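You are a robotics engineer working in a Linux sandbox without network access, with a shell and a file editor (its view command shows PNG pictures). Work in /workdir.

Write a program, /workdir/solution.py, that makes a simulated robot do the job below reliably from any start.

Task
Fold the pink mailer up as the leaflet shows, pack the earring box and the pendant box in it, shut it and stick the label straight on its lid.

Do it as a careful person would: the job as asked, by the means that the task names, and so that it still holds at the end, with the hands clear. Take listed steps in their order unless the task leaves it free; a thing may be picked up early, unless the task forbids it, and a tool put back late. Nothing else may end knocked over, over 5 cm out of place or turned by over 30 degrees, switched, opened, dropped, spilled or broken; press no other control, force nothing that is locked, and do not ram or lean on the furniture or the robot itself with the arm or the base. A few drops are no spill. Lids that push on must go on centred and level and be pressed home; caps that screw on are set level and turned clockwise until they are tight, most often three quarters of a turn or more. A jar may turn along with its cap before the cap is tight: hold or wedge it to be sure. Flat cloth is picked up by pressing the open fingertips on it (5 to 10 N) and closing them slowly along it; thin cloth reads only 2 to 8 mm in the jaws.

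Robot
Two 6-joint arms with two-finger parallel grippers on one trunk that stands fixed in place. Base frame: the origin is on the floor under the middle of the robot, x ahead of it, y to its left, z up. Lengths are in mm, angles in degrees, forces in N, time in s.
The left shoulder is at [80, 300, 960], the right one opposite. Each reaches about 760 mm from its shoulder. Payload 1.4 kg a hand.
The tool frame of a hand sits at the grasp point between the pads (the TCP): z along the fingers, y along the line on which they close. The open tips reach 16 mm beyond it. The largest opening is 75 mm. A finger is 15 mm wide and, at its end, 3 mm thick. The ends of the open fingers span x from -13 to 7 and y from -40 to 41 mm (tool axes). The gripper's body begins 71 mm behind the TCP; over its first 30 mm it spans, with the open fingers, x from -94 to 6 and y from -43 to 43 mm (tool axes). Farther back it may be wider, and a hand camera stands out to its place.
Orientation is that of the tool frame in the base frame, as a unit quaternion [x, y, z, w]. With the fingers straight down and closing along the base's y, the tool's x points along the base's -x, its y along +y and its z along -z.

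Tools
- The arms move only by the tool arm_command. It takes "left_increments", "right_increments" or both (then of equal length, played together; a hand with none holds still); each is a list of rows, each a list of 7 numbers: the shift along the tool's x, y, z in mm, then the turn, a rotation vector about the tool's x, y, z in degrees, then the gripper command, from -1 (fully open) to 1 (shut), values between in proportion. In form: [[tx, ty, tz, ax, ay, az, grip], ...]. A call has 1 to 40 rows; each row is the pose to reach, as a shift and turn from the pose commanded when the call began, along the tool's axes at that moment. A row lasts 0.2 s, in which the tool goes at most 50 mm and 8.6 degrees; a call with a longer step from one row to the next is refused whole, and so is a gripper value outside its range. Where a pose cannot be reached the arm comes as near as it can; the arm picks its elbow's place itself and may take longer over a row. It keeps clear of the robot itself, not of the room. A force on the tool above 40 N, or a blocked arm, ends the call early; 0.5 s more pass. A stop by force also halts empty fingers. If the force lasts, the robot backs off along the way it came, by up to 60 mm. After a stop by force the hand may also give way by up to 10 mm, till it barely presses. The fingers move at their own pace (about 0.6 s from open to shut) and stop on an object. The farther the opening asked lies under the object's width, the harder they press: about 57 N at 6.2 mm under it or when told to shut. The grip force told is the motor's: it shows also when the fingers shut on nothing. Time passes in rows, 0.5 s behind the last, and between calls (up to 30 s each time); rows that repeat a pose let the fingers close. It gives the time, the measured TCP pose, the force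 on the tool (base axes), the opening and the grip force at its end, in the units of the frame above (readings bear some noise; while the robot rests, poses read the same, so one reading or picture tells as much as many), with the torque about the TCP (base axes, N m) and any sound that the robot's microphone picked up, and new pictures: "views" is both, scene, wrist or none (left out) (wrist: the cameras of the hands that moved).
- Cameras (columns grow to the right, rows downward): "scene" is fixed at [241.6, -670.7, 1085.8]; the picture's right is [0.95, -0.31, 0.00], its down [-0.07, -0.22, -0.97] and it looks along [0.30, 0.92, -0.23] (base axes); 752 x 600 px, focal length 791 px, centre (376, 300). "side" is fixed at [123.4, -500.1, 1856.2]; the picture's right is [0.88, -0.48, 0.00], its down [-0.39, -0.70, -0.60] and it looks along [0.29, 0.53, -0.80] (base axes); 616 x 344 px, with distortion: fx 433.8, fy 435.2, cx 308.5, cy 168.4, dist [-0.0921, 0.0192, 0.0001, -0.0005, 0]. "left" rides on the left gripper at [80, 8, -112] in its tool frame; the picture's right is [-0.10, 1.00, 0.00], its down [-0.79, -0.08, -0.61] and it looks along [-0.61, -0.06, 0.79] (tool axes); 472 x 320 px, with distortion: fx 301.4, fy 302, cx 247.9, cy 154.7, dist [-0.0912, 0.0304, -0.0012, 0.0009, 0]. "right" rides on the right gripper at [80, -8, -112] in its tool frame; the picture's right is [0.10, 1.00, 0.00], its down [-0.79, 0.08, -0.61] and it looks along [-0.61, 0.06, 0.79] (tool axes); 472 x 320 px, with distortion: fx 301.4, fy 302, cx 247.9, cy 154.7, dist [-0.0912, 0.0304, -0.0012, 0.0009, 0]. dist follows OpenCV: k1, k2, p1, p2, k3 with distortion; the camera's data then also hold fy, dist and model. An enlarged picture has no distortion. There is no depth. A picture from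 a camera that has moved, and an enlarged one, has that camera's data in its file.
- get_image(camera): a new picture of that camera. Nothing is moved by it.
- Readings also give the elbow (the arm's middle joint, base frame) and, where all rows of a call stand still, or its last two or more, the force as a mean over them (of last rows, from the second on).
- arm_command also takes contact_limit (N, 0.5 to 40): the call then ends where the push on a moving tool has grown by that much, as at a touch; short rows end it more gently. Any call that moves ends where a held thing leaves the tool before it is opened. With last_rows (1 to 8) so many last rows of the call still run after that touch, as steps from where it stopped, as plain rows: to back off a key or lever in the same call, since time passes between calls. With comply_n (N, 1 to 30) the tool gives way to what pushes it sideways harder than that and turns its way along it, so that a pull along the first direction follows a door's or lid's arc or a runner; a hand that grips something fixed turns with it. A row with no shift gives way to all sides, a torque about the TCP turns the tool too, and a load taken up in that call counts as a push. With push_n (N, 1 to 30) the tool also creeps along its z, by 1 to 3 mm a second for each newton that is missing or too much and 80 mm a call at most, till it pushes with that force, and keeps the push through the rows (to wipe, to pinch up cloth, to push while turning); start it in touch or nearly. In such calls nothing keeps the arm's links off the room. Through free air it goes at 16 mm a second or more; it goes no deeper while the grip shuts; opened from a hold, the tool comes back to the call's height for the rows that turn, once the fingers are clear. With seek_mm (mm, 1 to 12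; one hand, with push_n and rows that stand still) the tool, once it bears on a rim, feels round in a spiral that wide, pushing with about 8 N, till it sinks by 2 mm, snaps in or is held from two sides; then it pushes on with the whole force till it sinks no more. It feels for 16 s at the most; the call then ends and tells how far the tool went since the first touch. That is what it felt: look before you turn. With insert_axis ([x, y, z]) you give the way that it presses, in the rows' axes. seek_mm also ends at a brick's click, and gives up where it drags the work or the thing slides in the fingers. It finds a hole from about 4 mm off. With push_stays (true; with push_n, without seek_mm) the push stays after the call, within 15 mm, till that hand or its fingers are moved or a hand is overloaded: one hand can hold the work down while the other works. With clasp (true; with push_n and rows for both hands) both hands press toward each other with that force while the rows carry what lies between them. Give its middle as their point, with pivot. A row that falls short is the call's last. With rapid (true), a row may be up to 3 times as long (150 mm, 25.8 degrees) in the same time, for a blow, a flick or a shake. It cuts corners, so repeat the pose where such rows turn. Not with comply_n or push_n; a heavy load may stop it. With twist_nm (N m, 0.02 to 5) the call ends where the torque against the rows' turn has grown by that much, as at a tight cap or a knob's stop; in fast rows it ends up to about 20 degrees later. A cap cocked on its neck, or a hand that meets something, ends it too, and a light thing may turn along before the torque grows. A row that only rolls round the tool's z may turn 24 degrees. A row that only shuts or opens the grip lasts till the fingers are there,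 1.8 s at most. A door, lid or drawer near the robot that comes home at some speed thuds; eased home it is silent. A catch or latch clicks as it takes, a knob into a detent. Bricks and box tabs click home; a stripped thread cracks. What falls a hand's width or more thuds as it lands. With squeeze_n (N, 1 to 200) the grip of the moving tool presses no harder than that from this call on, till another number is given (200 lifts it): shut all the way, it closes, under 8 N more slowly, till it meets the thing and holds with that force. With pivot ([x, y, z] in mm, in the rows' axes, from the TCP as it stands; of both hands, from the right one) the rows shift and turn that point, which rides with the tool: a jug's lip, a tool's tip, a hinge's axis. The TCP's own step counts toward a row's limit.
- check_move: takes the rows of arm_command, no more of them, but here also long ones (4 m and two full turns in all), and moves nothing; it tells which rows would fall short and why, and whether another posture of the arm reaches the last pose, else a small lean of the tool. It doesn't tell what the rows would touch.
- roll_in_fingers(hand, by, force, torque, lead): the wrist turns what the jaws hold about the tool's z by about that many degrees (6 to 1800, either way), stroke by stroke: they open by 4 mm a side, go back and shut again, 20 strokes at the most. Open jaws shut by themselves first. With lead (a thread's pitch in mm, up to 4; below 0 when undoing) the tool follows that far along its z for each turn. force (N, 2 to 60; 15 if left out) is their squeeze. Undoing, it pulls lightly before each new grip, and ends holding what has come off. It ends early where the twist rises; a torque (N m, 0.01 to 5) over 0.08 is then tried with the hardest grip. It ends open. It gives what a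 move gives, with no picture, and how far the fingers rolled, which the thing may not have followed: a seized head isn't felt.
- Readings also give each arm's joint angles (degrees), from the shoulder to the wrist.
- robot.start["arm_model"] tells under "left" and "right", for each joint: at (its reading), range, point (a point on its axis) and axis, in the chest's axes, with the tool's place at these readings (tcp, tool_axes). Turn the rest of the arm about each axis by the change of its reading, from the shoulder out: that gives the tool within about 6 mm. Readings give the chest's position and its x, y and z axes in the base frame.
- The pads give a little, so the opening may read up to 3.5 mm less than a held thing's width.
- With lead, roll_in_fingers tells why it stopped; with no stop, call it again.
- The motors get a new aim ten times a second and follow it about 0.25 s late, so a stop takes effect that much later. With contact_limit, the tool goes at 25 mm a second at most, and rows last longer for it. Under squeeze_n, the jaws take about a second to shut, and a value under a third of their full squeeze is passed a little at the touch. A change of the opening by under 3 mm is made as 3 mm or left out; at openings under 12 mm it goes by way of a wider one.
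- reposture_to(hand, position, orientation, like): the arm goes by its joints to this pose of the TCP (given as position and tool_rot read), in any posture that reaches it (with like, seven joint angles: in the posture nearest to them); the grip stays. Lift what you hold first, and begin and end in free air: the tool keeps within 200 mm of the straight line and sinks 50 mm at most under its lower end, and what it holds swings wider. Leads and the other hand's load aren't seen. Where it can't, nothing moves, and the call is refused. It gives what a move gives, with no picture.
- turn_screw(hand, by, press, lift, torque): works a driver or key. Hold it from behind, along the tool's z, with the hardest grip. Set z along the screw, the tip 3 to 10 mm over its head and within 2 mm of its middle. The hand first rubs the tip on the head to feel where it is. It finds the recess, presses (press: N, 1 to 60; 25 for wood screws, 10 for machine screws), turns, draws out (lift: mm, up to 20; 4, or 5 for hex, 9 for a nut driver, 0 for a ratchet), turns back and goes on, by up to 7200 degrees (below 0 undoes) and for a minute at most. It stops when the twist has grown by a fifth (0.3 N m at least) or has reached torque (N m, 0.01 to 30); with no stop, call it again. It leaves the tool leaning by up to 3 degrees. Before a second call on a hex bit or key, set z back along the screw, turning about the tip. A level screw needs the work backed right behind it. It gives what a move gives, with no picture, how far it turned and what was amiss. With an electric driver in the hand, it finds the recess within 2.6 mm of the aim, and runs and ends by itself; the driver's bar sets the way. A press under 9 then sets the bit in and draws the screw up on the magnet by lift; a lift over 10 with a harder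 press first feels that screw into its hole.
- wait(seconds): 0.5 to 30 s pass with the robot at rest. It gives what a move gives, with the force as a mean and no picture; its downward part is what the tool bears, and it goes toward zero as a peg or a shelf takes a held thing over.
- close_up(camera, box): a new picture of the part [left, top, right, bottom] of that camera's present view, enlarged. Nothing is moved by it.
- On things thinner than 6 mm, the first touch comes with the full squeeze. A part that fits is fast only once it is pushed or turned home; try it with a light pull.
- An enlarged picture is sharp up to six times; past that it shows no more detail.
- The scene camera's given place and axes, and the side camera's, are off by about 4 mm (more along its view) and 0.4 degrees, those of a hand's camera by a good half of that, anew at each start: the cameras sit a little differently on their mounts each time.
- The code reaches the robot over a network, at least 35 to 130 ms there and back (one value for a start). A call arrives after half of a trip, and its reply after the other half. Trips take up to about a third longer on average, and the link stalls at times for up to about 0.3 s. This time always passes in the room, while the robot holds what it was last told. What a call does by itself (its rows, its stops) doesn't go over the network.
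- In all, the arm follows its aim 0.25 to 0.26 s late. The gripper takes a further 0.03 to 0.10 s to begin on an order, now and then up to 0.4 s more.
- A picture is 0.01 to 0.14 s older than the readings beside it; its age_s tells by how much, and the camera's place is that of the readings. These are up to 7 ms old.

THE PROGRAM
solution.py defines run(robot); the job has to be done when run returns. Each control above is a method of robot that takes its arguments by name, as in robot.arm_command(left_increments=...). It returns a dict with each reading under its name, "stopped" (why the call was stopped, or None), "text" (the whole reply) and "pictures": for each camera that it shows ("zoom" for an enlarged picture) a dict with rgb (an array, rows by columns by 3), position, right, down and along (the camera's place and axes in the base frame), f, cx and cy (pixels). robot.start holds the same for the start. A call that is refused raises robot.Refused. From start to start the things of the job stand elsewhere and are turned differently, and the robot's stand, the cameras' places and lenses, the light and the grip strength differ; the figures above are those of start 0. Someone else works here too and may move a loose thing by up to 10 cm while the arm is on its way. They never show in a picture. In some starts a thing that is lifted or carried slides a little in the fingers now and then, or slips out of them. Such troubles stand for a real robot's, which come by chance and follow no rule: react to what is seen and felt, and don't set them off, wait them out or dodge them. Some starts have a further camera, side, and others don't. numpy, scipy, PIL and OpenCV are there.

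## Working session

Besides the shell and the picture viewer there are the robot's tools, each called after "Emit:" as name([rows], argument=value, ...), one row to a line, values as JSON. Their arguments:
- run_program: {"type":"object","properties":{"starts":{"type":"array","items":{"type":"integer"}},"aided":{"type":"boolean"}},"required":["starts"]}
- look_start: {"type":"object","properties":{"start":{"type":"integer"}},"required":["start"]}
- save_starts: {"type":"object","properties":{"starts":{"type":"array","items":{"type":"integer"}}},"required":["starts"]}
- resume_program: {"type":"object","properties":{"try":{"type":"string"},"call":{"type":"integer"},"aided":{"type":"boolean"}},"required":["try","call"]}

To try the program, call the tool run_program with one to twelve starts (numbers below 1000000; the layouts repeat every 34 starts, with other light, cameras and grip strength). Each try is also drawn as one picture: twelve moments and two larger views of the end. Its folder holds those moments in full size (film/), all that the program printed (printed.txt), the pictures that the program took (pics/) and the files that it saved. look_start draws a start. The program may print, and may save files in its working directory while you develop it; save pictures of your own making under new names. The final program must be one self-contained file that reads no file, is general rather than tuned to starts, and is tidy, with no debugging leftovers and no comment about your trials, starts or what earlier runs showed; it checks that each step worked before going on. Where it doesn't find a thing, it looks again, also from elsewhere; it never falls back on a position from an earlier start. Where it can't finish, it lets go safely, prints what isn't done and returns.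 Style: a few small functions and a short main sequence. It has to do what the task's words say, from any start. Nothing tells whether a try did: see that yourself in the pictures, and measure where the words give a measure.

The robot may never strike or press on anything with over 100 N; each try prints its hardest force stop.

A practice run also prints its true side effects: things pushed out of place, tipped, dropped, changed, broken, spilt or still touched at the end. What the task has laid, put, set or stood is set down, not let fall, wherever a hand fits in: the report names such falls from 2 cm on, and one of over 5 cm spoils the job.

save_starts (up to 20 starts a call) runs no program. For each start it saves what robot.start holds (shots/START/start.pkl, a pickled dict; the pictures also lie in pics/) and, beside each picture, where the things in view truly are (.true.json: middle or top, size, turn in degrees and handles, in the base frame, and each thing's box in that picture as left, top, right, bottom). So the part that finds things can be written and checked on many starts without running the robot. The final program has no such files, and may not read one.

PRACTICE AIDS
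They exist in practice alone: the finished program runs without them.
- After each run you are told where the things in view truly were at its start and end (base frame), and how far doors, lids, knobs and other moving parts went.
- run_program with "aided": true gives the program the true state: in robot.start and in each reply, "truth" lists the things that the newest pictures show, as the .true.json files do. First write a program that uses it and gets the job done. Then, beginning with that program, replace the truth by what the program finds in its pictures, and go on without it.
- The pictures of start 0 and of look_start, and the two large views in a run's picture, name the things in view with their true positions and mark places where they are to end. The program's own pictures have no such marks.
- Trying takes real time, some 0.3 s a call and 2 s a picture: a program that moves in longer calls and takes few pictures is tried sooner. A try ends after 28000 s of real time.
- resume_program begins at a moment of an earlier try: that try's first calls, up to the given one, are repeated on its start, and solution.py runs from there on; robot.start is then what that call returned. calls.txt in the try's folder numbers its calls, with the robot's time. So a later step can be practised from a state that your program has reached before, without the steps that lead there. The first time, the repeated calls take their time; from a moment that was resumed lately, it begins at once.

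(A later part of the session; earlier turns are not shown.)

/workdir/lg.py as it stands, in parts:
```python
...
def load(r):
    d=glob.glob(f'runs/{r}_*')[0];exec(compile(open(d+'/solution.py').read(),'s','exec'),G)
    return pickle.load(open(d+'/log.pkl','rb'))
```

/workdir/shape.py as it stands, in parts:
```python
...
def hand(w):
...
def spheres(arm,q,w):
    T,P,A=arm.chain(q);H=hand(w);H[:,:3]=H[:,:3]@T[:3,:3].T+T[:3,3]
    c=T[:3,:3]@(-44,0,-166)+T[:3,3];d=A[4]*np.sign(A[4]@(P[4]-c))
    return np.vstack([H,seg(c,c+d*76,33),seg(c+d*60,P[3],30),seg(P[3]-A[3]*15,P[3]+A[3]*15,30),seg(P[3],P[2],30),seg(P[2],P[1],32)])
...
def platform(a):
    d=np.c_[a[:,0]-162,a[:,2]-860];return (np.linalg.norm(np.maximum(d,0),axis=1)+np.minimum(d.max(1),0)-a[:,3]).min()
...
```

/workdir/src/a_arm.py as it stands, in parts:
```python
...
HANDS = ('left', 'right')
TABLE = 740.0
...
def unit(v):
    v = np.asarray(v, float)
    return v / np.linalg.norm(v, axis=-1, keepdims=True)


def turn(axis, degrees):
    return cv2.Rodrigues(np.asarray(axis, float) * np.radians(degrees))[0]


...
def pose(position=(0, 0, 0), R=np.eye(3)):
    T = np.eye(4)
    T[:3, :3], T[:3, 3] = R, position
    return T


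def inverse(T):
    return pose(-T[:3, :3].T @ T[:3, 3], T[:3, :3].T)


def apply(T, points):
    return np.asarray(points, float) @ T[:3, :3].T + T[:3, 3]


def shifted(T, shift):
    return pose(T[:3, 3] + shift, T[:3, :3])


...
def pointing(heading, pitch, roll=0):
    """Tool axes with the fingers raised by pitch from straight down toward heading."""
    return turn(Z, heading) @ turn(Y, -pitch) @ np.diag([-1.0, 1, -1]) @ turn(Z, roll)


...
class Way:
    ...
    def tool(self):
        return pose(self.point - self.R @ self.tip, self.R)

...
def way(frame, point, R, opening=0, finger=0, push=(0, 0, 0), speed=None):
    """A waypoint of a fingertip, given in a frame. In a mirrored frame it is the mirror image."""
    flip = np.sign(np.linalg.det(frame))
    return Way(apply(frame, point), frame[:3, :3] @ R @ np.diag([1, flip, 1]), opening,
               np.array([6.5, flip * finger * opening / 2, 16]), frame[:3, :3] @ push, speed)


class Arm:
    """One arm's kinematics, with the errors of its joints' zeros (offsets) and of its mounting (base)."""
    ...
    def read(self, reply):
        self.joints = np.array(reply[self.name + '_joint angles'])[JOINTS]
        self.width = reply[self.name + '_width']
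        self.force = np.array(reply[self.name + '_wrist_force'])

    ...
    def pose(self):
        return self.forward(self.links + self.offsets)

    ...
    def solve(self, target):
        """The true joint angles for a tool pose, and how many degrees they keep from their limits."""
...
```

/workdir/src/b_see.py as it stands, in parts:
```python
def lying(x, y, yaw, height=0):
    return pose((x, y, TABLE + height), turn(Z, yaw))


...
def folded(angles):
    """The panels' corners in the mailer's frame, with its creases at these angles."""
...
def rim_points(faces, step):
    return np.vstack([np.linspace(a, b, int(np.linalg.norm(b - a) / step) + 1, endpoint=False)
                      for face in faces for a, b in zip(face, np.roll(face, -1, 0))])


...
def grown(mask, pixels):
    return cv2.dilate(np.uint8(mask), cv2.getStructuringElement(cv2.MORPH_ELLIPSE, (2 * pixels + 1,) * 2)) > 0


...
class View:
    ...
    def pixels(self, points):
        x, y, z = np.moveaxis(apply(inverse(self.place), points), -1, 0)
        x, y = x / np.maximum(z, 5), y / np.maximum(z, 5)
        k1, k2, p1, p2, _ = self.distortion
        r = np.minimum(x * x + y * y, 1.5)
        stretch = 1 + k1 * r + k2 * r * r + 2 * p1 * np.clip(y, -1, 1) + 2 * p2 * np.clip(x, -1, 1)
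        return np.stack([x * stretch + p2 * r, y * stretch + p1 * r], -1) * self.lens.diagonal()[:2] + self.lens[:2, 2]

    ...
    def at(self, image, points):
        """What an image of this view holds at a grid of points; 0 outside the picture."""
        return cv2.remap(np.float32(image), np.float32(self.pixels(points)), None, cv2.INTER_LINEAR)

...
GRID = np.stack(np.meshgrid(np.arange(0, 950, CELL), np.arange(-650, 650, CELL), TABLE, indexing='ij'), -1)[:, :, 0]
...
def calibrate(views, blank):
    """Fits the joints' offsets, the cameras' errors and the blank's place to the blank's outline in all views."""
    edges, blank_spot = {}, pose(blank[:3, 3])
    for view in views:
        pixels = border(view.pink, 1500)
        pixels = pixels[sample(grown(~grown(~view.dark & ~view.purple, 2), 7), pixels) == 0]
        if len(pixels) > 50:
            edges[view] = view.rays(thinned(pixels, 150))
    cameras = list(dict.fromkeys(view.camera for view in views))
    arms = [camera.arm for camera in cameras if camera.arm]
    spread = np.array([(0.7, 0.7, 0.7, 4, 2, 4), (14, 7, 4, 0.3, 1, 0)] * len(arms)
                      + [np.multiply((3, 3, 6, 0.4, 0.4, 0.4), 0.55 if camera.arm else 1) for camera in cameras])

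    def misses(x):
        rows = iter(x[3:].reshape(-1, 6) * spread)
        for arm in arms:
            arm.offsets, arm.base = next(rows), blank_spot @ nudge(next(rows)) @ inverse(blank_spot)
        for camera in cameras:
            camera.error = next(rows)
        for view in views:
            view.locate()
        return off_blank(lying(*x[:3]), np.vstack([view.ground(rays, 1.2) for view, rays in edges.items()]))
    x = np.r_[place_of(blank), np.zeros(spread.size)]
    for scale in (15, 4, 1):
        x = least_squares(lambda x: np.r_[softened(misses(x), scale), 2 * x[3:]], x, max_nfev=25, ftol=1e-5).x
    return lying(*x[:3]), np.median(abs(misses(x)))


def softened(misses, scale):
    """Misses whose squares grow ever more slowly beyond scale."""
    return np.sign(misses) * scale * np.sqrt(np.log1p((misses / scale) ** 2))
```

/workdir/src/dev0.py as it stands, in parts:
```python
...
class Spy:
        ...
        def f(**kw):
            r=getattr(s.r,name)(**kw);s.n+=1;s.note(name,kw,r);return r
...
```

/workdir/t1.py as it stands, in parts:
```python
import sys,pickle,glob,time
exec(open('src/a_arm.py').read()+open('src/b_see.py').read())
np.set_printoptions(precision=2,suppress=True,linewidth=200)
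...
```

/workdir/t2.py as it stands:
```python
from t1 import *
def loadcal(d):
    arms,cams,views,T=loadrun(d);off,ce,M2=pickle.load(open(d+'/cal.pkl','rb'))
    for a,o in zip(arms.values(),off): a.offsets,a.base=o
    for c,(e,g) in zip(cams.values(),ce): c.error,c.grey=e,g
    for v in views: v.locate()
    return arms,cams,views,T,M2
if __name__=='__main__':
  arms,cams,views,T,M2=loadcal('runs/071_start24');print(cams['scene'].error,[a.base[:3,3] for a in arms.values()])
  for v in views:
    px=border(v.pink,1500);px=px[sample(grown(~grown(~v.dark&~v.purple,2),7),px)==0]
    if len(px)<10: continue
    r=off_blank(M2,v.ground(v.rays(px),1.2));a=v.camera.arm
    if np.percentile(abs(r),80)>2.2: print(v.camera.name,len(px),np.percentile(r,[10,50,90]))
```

View /workdir/v/a.jpg

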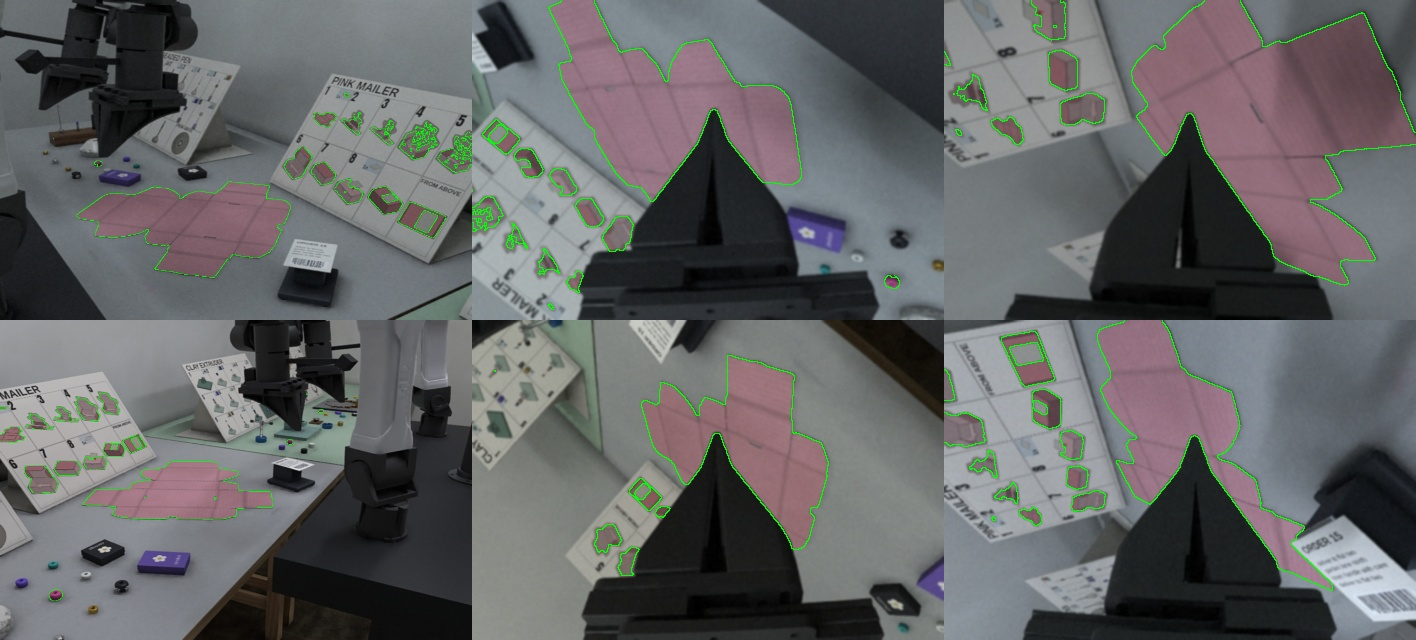

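```bash
cd /workdir && python - <<'E'
s=open('src/b_see.py').read()
s=s.replace("""    for scale in (15, 4, 1):
        x = least_squares(lambda x: np.r_[softened(misses(x), scale), 2 * x[3:]], x, max_nfev=25, ftol=1e-5).x
""","""    for scale in (12, 4, 1):
        near = abs(misses(x)) < 4 * scale
        x = least_squares(lambda x: np.r_[softened(misses(x)[near], scale), 2.5 * scale ** 0.5 * x[3:]], x, max_nfev=25, ftol=1e-5).x
""")
open('src/b_see.py','w').write(s)
E
python t1.py | grep start; cat > t5.py <<'E'
from t2 import *
ims=[]
for s in(24,8,10,29):
  arms,cams,views,T,M2=loadcal(f'runs/071_start{s}');V=[v for v in views[3:] if v.camera.arm]
  for h in HANDS: cams[h].hand=grown(np.mean([v.dark for v in V if v.camera.name==h],0)>.7,5)
  def sh(f,height=0):
    P=GRID+height*Z;W=[v.at(~v.camera.hand,P)*np.clip(unit(v.place[:3,3]-P)[...,2]-.25,0,1) for v in V]
    return sum(w*v.at(f(v),P) for v,w in zip(V,W))/(sum(W)+.02)
  def white(v):
    g=v.rgb.min(-1);return g>1.15*cv2.medianBlur(np.uint8(np.where(v.dark,np.median(g[~v.dark]),g)),151)
  row=[sh(lambda v:v.plain&~v.dark),sh(lambda v:v.dark,15),sh(lambda v:v.purple,15),sh(white,62)]
  ims.append(np.hstack([r[::-1,::-1] for r in row]))
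cv2.imwrite('v/a.png',cv2.resize(np.uint8(np.vstack(ims)*255),None,fx=1.6,fy=1.6))
E
python t5.py
```

```text
start10 0.87 [-3. -5.  0.] [-5.26 -2.77  0.17] 0.6 0.7 3.5
start24 0.73 [-11.  -7.   0.] [-4.91  0.19  0.02] 0.6 0.8 4.4
start29 0.8 [-15.  12.  -0.] [ 3.25 -0.64  0.34] 0.56 0.8 3.4
start6 0.8 [-13.   4.  -4.] [ 0.39  1.76 -0.48] 0.66 0.8 4.0
start8 0.75 [-8. -2. -1.] [-0.57 -0.88  0.43] 0.76 0.8 4.3
start9 0.81 [-13.   8.  -2.] [-1.53 -0.1   0.62] 0.6 0.8 2.9
```

View /workdir/v/a.png

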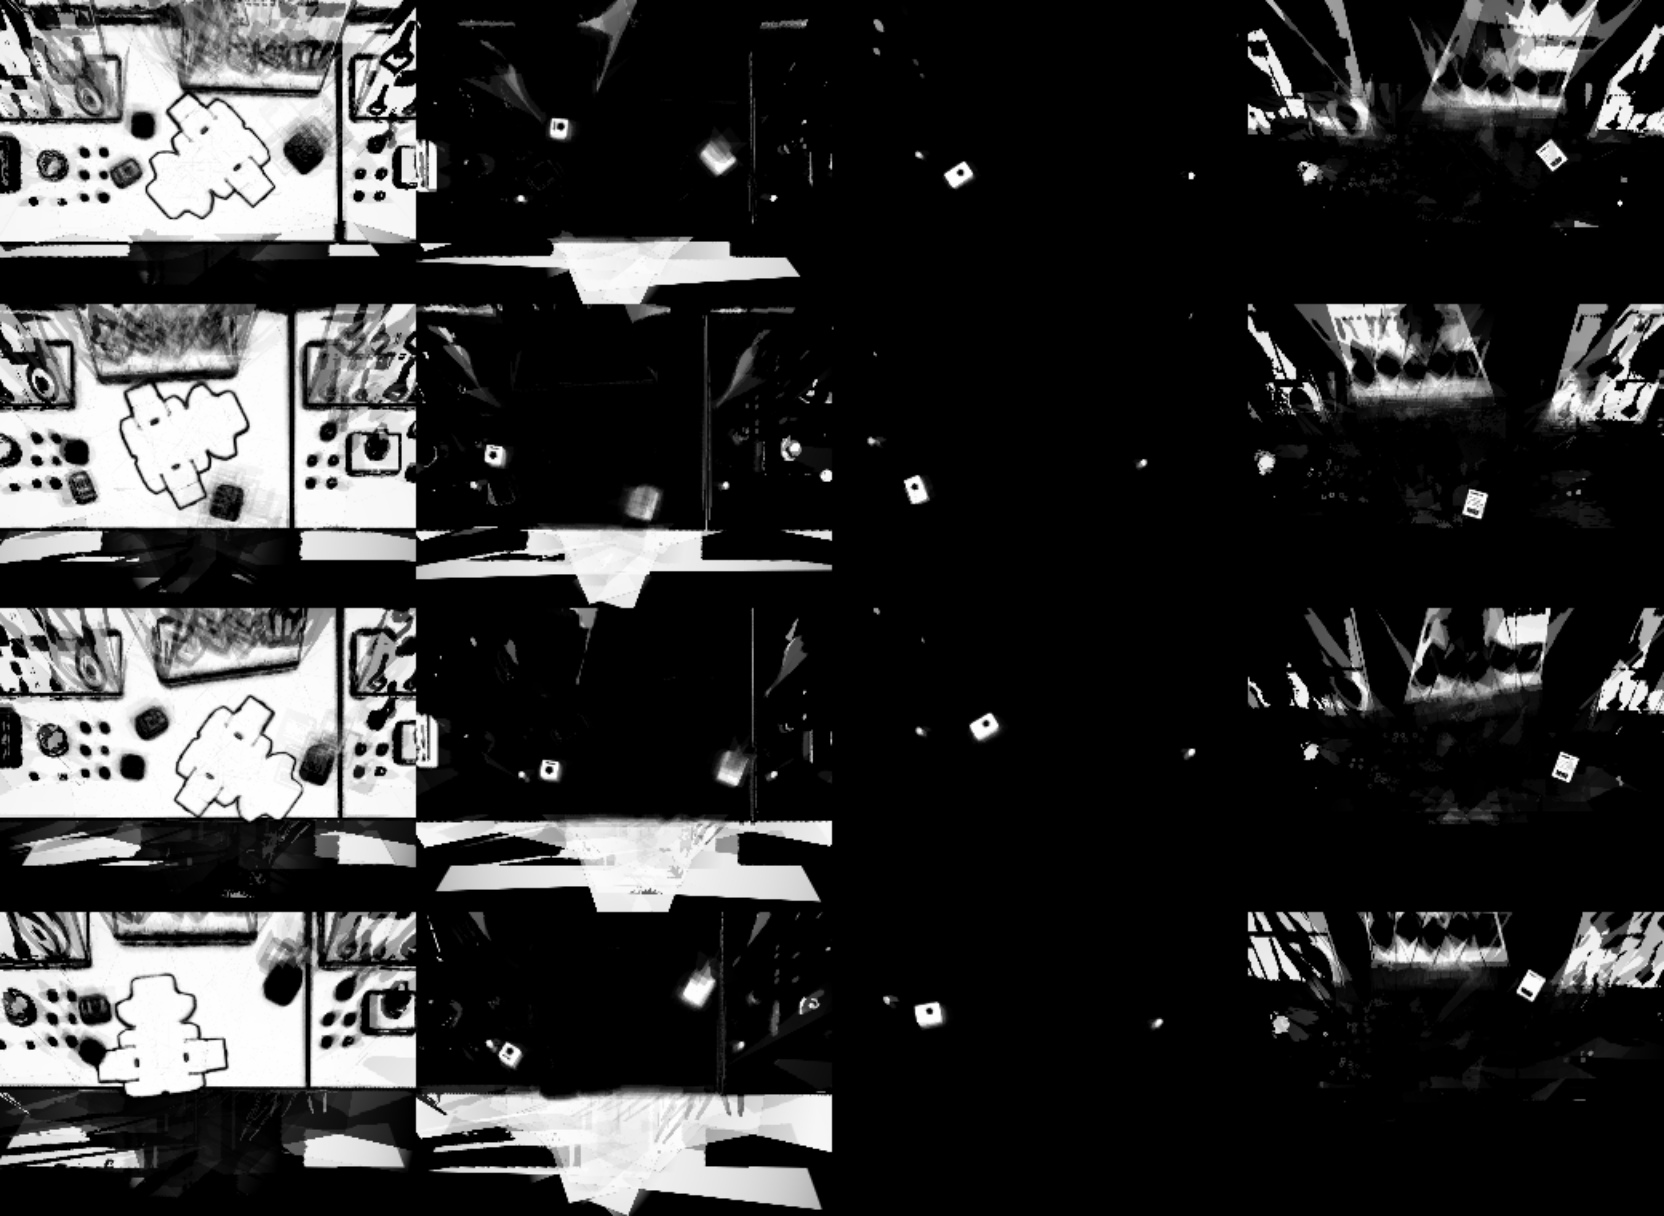

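```bash
cd /workdir && cat > opt2.py <<'E'
from t2 import *
import shape
arms,cams,views,T,M2=loadcal('runs/071_start9');V=[v for v in views if v.camera.name=='right'];hand=grown(np.mean([v.dark for v in V[1:]],0)>.7,5);V=V[0];A=arms['right'];A.offsets*=0;A.base=np.eye(4)
both=lambda **k:{(n.replace('_',' '),s):a for n,a in k.items() for s in(1,-1)}
s1={'front':90,**both(front_ear=90,back_ear=90)};s2={**s1,'back':83,**both(wall=90,rim=85,lining=95)};s3={**s2,**both(wing=90),'tuck':50}
PS=[np.vstack([apply(lying(420,0,y),rim_points(folded(s),20)) for y in(-110,-90,-70)]) for s in(s1,s2,s3)];F=lying(420,0,-90);rng=np.random.default_rng(0);res=[]
for i in range(20000):
    pt=rng.integers((19,-20,11),(30,10,24))*10;o=rng.integers((18,0,-18),(39,11,19))*5;w=way(F,pt,pointing(*o));V.place=w.tool@V.given;f=[]
    for P in PS:
        px=V.pixels(P);ok=((px>5)&(px<(467,315))).all(1);f.append((~hand[tuple(np.int32(px[ok]).T[::-1])]).sum()/len(P))
    if max(f)<.85: continue
    ok=True
    for d in((-40,60),(60,120),(60,-60),(-40,-120)):
        q,m=A.solve(shifted(w.tool,(*d,0)));S=shape.spheres(A,q,0);ok&=m>12 and shape.platform(S[:-24])>55 and (S[:,2]-S[:,3]).min()>TABLE+100
    if ok: res.append((f,pt,o,apply(inverse(F),V.place[:3,3]).round(),q.round()))
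for key in(lambda r:-min(r[0]),lambda r:-min(r[0])+abs(r[2][2])/200,lambda r:-r[0][0]+abs(r[2][2])/500+np.linalg.norm(r[3])/1500,lambda r:-min(r[0][1:])+abs(r[2][2])/500+np.linalg.norm(r[3])/1500):
    for r in sorted(res,key=key)[:4]: print(np.round(r[0],2),*r[1:])
    print()
E
python opt2.py
```

```text
[0.98 0.99 1.  ] [ 290 -170  190] [110  40  -5] [ 350. -294.  241.] [-61. -29. 136.  65.  51. -83.]
[0.96 0.99 1.  ] [ 290 -160  180] [120  35  10] [ 352. -277.  242.] [-54. -20. 132.  64.  55. -73.]
[0.96 0.97 1.  ] [ 290 -170  150] [125  40  15] [ 359. -289.  201.] [-61. -14. 136.  62.  50. -83.]
[0.96 0.97 1.  ] [ 280 -110  220] [105  40 -25] [ 350. -226.  277.] [-39. -33. 134.  53.  59. -71.]

[0.96 0.96 1.  ] [290  60 160] [155  40   0] [418.   9. 211.] [-28.  28.  86.  68.  50. -93.]
[0.95 0.98 1.  ] [ 220 -200  210] [105  40   0] [ 263. -331.  261.] [-54. -52. 140.  76.  53. -63.]
[0.98 0.99 1.  ] [ 290 -170  190] [110  40  -5] [ 350. -294.  241.] [-61. -29. 136.  65.  51. -83.]
[0.95 0.94 0.98] [280   0 130] [140  40   0] [390. -83. 181.] [-31.  12. 116.  44.  51. -78.]

[0.96 0.83 0.85] [250  50 120] [160  45  -5] [387.  15. 159.] [ -25.   27.   99.   59.   45. -102.]
[0.97 0.87 0.88] [270 -10 110] [135  45 -10] [383. -95. 150.] [-32.   7. 129.  31.  46. -82.]
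[0.95 0.84 0.86] [280  10 110] [150  40   0] [403. -52. 161.] [-30.  20. 110.  50.  50. -90.]
[0.95 0.94 0.98] [280   0 130] [140  40   0] [390. -83. 181.] [-31.  12. 116.  44.  51. -78.]

[0.83 0.98 0.98] [200 -80 150] [185  20   0] [311. -63. 245.] [  -8.   -3.  123.   65.   71. -104.]
[0.8  0.99 1.  ] [ 190 -100  170] [185  20   5] [301. -89. 264.] [ -6.  -8. 123.  69.  70. -97.]
[0.84 1.   1.  ] [ 190 -160  160] [165  40   5] [ 323. -195.  211.] [ -31.  -17.  137.   74.   52. -106.]
[0.85 1.   1.  ] [210 -90 160] [190  25  10] [329. -74. 244.] [ -14.    0.  118.   72.   67. -106.]
```

```bash
cd /workdir && sed -i 's/rng.integers((19,-20,11),(30,10,24))/rng.integers((22,-14,13),(27,0,21))/; s/rng.integers((18,0,-18),(39,11,19))/rng.integers((18,2,0),(39,10,1))/; s/range(20000)/range(6000)/; s/^for key in.*/for key in(lambda r:-min(r[0])+np.linalg.norm(r[3])\/1000,):/; s/\[:4\]: print/[:12]: print/' opt2.py && python opt2.py
```

```text
[0.93 0.93 0.96] [250 -60 130] [125  40   0] [ 335. -168.  181.] [-30. -10. 139.  32.  54. -59.]
[0.93 0.94 0.97] [240 -90 150] [120  40   0] [ 315. -205.  201.] [-31. -22. 143.  37.  56. -55.]
[0.94 0.94 0.97] [260 -70 140] [125  40   0] [ 345. -178.  191.] [-34. -11. 137.  37.  53. -63.]
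[0.93 0.92 0.95] [250 -20 130] [135  40   0] [ 352. -112.  181.] [-27.   2. 128.  36.  52. -67.]
[0.91 0.93 0.96] [240 -40 140] [130  40   0] [ 334. -140.  191.] [-27.  -6. 133.  34.  54. -61.]
[0.94 0.95 0.98] [250 -90 150] [120  40   0] [ 325. -205.  201.] [-34. -20. 141.  38.  55. -58.]
[0.95 0.94 0.97] [ 240 -120  150] [115  40   0] [ 305. -241.  201.] [-36. -31. 147.  41.  56. -54.]
[0.95 0.95 0.98] [ 250 -120  150] [115  40   0] [ 315. -241.  201.] [-39. -28. 146.  42.  55. -57.]
[0.94 0.94 0.97] [ 250 -120  140] [115  40   0] [ 315. -241.  191.] [-39. -28. 148.  39.  55. -57.]
[0.91 0.91 0.94] [220 -70 150] [125  40   0] [ 305. -178.  201.] [-25. -19. 141.  35.  56. -53.]
[0.89 0.89 0.91] [220 -30 130] [130  35   0] [ 311. -127.  193.] [-18.  -4. 133.  31.  61. -53.]
[0.9  0.94 0.97] [240 -20 130] [135  45   0] [ 345. -115.  169.] [-28.   1. 131.  32.  47. -67.]
```

```bash
cd /workdir && cat lay.py | head -20; cat > opt3.py <<'E'
from t1 import *
import shape,json
S=pickle.load(open('shots/9/start.pkl','rb'));A=Arm('right',S);L=Arm('left',S)
for s in range(34):
    T={t['name']:t for f in glob.glob(f'shots/{s}/pics/*.true.json') for t in json.load(open(f))['things']}
    l=T['label'];F=lying(*l['centre'][:2],l['yaw'],62);o=[]
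    for arm,h,p in((A,0,60),(A,0,70),(A,0,45),(A,0,30),(A,25,60),(A,-25,60),(L,0,60)):
        m=[]
        for v,z in((-55,4),(-25,1),(-22,20),(-25,60)):
            q,r=arm.solve(way(F,(9.5,v,z),pointing(90+h,p,-90),26).tool);m.append((r,shape.platform(shape.spheres(arm,q,26)[:-24])))
        o.append('%d/%d'%tuple(np.min(m,0).clip(-99,99)))
    r,c=map(int,o[0].split('/'))
    if r<8 or c<25: print(s,'label',l['centre'][:2],l['yaw'],*o)
    for n,step,pitch in(('pendant box',180,33),('earring box',90,20)):
        b=T[n];F=lying(*b['centre'][:2],b['yaw'])
        def room(a,mis,p,lean,v): return min(L.solve(way(F@pose(R=turn(Z,a)),(0,v,z),turn(Z,mis)@turn(Y,lean)@pointing(90,p)).tool)[1] for z in(3,30))
        if max(room(a,0,pitch,0,2) for a in range(0,360,step))>4: continue
        R=[(min(room(a,mis,p,lean,v),4)-abs(mis)/40-abs(lean)/30-p/300-abs(v)/100,mis,p,lean,v) for a in range(0,360,step) for mis in(0,14,-14,28,-28) for p in(20,35,48) for lean in(0,12,-12,20,-20) for v in(2,-15)]
        print(s,n,b['centre'][:2],b['yaw'],np.round(max(R),1))
E
python opt3.py
```

```text
import json,glob,numpy as np,cv2
half=[(0,-108),(100,-107),(125.5,-92),(125.5,-52),(201.5,-46),(201.5,46),(125.5,52),(125.5,92),(100,107),(72.5,110),(122.6,154.5),(122.6,187.5),(73,204),(68.8,243),(49,263),(0,263)]
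out=np.array(half+[(-a,b) for a,b in half[::-1]])
def things(s):
    T={}
    for f in glob.glob(f'shots/{s}/pics/*.true.json'):
        for t in json.load(open(f))['things']: T[t['name']]=t
    return T
if __name__=='__main__':
  tiles=[];names=set()
  for s in range(34):
    T=things(s);names|=set(T)
    im=np.full((200,270,3),255,np.uint8);k=0.22
    P=lambda p:np.int32(np.round(np.c_[135-np.atleast_2d(p)[:,1]*k,195-np.atleast_2d(p)[:,0]*k]))
    def R(y): y=np.radians(y);return np.array([[np.cos(y),np.sin(y)],[-np.sin(y),np.cos(y)]])
    m=T['pink mailer'];cv2.fillPoly(im,[P(out@R(m['yaw'])+m['centre'][:2])],(190,170,250))
    for n,t in T.items():
        if 'mailer' in n or 'size' not in t: continue
        c=np.array([[-1,-1],[1,-1],[1,1],[-1,1]])*np.array(t['size'][:2])/2
        cv2.fillPoly(im,[P(c@R(t['yaw'])+t['centre'][:2])],(0,0,255) if n=='label' else (200,0,120) if 'box' in n else (0,0,0))
1 earring box [663.0, 160.0] -19.0 [ 3.9  0.  35.   0.   2. ]
3 label [373.0, -309.0] -104.0 -3/6 -31/-24 4/45 16/75 -77/-2 19/3 -16/6
3 pendant box [652.0, 167.0] -1.0 [ 3.2  0.  20.  20.   2. ]
4 pendant box [632.0, 194.0] -37.0 [ 3.8  0.  48.   0.   2. ]
6 label [444.0, -318.0] -65.0 0/47 -10/13 -3/90 -3/99 -51/70 3/45 -46/10
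7 pendant box [685.0, 240.0] -10.0 [  2.8 -14.   35.  -20.    2. ]
8 label [323.0, -62.0] -106.0 28/-14 18/-47 43/12 45/27 28/-26 9/-1 -12/-14
12 pendant box [620.0, 282.0] -176.0 [ 3.5  0.  20.  12.   2. ]
13 label [367.0, -281.0] -91.0 -24/-1 -69/-28 -1/38 11/65 -87/-6 8/2 -40/-1
13 pendant box [605.0, 249.0] -171.0 [ 3.5 14.  35.   0.   2. ]
17 label [552.0, -367.0] -62.0 -5/99 2/88 -10/99 -12/99 -52/99 20/99 -53/59
17 pendant box [655.0, 124.0] 138.0 [  3.5 -14.   48.    0.    2. ]
20 pendant box [641.0, 80.0] -117.0 [ 3.9  0.  35.   0.   2. ]
22 pendant box [689.0, 155.0] 10.0 [ 3.2  0.  48.  20.   2. ]
23 label [532.0, -274.0] -51.0 -6/99 0/85 -11/99 -12/99 -55/99 20/98 -35/64
24 label [465.0, -301.0] -50.0 -20/85 -14/49 -23/99 -21/99 -57/99 9/55 -25/21
25 pendant box [603.0, 193.0] -32.0 [ 3.9  0.  35.   0.   2. ]
26 label [456.0, -356.0] -87.0 3/45 -29/4 13/98 20/99 -9/51 12/62 -36/32
26 pendant box [616.0, 203.0] -37.0 [ 3.9  0.  35.   0.   2. ]
27 pendant box [631.0, 223.0] -27.0 [  3.5   0.   20.  -12.    2. ]
28 label [464.0, -368.0] -80.0 7/50 -17/7 9/99 8/99 -26/64 10/58 -50/25
28 earring box [623.0, 63.0] 89.0 [ 3.9  0.  35.   0.   2. ]
29 pendant box [628.0, 347.0] -169.0 [ 3.5  0.  20.  12.   2. ]
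30 label [315.0, -288.0] -97.0 -12/-24 -58/-40 -5/0 5/16 -99/-99 11/-4 -38/-24
33 label [467.0, -319.0] -57.0 -11/76 -4/33 -15/99 -14/99 -57/99 8/53 -35/19
33 pendant box [242.0, 188.0] 52.0 [ 3.9  0.  20.   0.   2. ]
```

```bash
cd /workdir && cat > opt3.py <<'E'
from t1 import *
import shape,json
S=pickle.load(open('shots/9/start.pkl','rb'));A=Arm('right',S);L=Arm('left',S)
for s in (3,6,8,13,17,23,24,26,28,30,33):
    T={t['name']:t for f in glob.glob(f'shots/{s}/pics/*.true.json') for t in json.load(open(f))['things']}
    l=T['label'];F=lying(*l['centre'][:2],l['yaw'],62);o=[]
    for arm,h,p,ro in[(a,h,p,r) for a in(A,L) for h in range(-90,91,15) for p in(60,52,45,35) for r in(90,-90)]:
        m=[]
        for v,z in((-52,4),(-25,1),(-22,20),(-15,60)):
            q,r=arm.solve(way(F,(-ro/9.5,v,z),pointing(90+h,p,ro),26).tool);m.append((r,shape.platform(shape.spheres(arm,q,26)[:-24]) if r>0 else 0))
        r,c=np.min(m,0)
        if r>6 and c>20: o.append((abs(h)+(60-p)*1.5,f'{arm.name[0]}{h},{p},{ro}:{r:.0f}/{c:.0f}'))
    print(s,l['centre'][:2],l['yaw'],*[x[1] for x in sorted(o)[:6]])
E
python opt3.py; ls runs/066_start9/pics | head -20
```

```text
3 [373.0, -309.0] -104.0 r-15,52,-90:12/24 r-15,45,-90:15/40 r0,35,-90:13/71 l-30,52,-90:13/24 l-30,52,90:20/20 r-30,52,-90:26/24
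6 [444.0, -318.0] -65.0 r0,60,90:24/75 r0,52,90:27/88 r-15,60,90:12/56 r15,60,90:31/73 r0,45,90:31/102 r-15,52,-90:7/73
8 [323.0, -62.0] -106.0 r-15,45,-90:34/27 r0,35,-90:48/24 l-30,45,-90:21/27 l15,35,90:48/22 r-15,35,-90:35/36 r-30,45,-90:17/27
13 [367.0, -281.0] -91.0 r-15,45,-90:8/43 r0,35,-90:8/63 r-30,52,-90:16/21 r30,52,90:7/22 r-15,35,-90:15/66 r-30,45,-90:19/37
17 [552.0, -367.0] -62.0 r0,60,90:40/168 r0,52,90:46/193 r-15,60,-90:12/113 r-15,60,90:43/132 r15,60,90:31/182 r0,45,90:52/205
23 [532.0, -274.0] -51.0 r0,60,90:38/165 r0,52,90:45/175 r-15,60,-90:11/103 r-15,60,90:38/134 r15,60,90:31/172 r0,45,90:51/186
24 [465.0, -301.0] -50.0 r0,60,90:33/99 r0,52,90:40/110 r-15,60,90:28/92 r15,60,90:28/107 r0,45,90:47/122 r-15,52,90:31/113
26 [456.0, -356.0] -87.0 r0,60,90:12/53 r0,52,-90:8/80 r0,52,90:16/83 r-15,60,-90:8/53 r15,60,90:22/74 r0,45,-90:14/101
28 [464.0, -368.0] -80.0 r0,60,-90:8/52 r0,60,90:21/66 r0,52,-90:11/85 r0,52,90:24/97 r-15,60,-90:8/52 r-15,60,90:12/51
30 [315.0, -288.0] -97.0 r-15,35,-90:10/20 r-30,45,-90:17/26 l-45,45,-90:15/27 r-30,35,-90:19/33 r-45,45,-90:28/27 r45,45,90:10/27
33 [467.0, -319.0] -57.0 r0,60,90:35/98 r0,52,90:40/110 r-15,60,-90:10/58 r-15,60,90:24/79 r15,60,90:29/101 r0,45,90:44/122
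267_side.json
267_side.png
268_scene.json
268_scene.png
271_side.json
271_side.png
272_scene.json
272_scene.png
273_zoom.json
273_zoom.png
274_zoom.json
274_zoom.png
276_side.json
276_side.png
277_scene.json
277_scene.png
278_zoom.json
278_zoom.png
279_zoom.json
279_zoom.png
```

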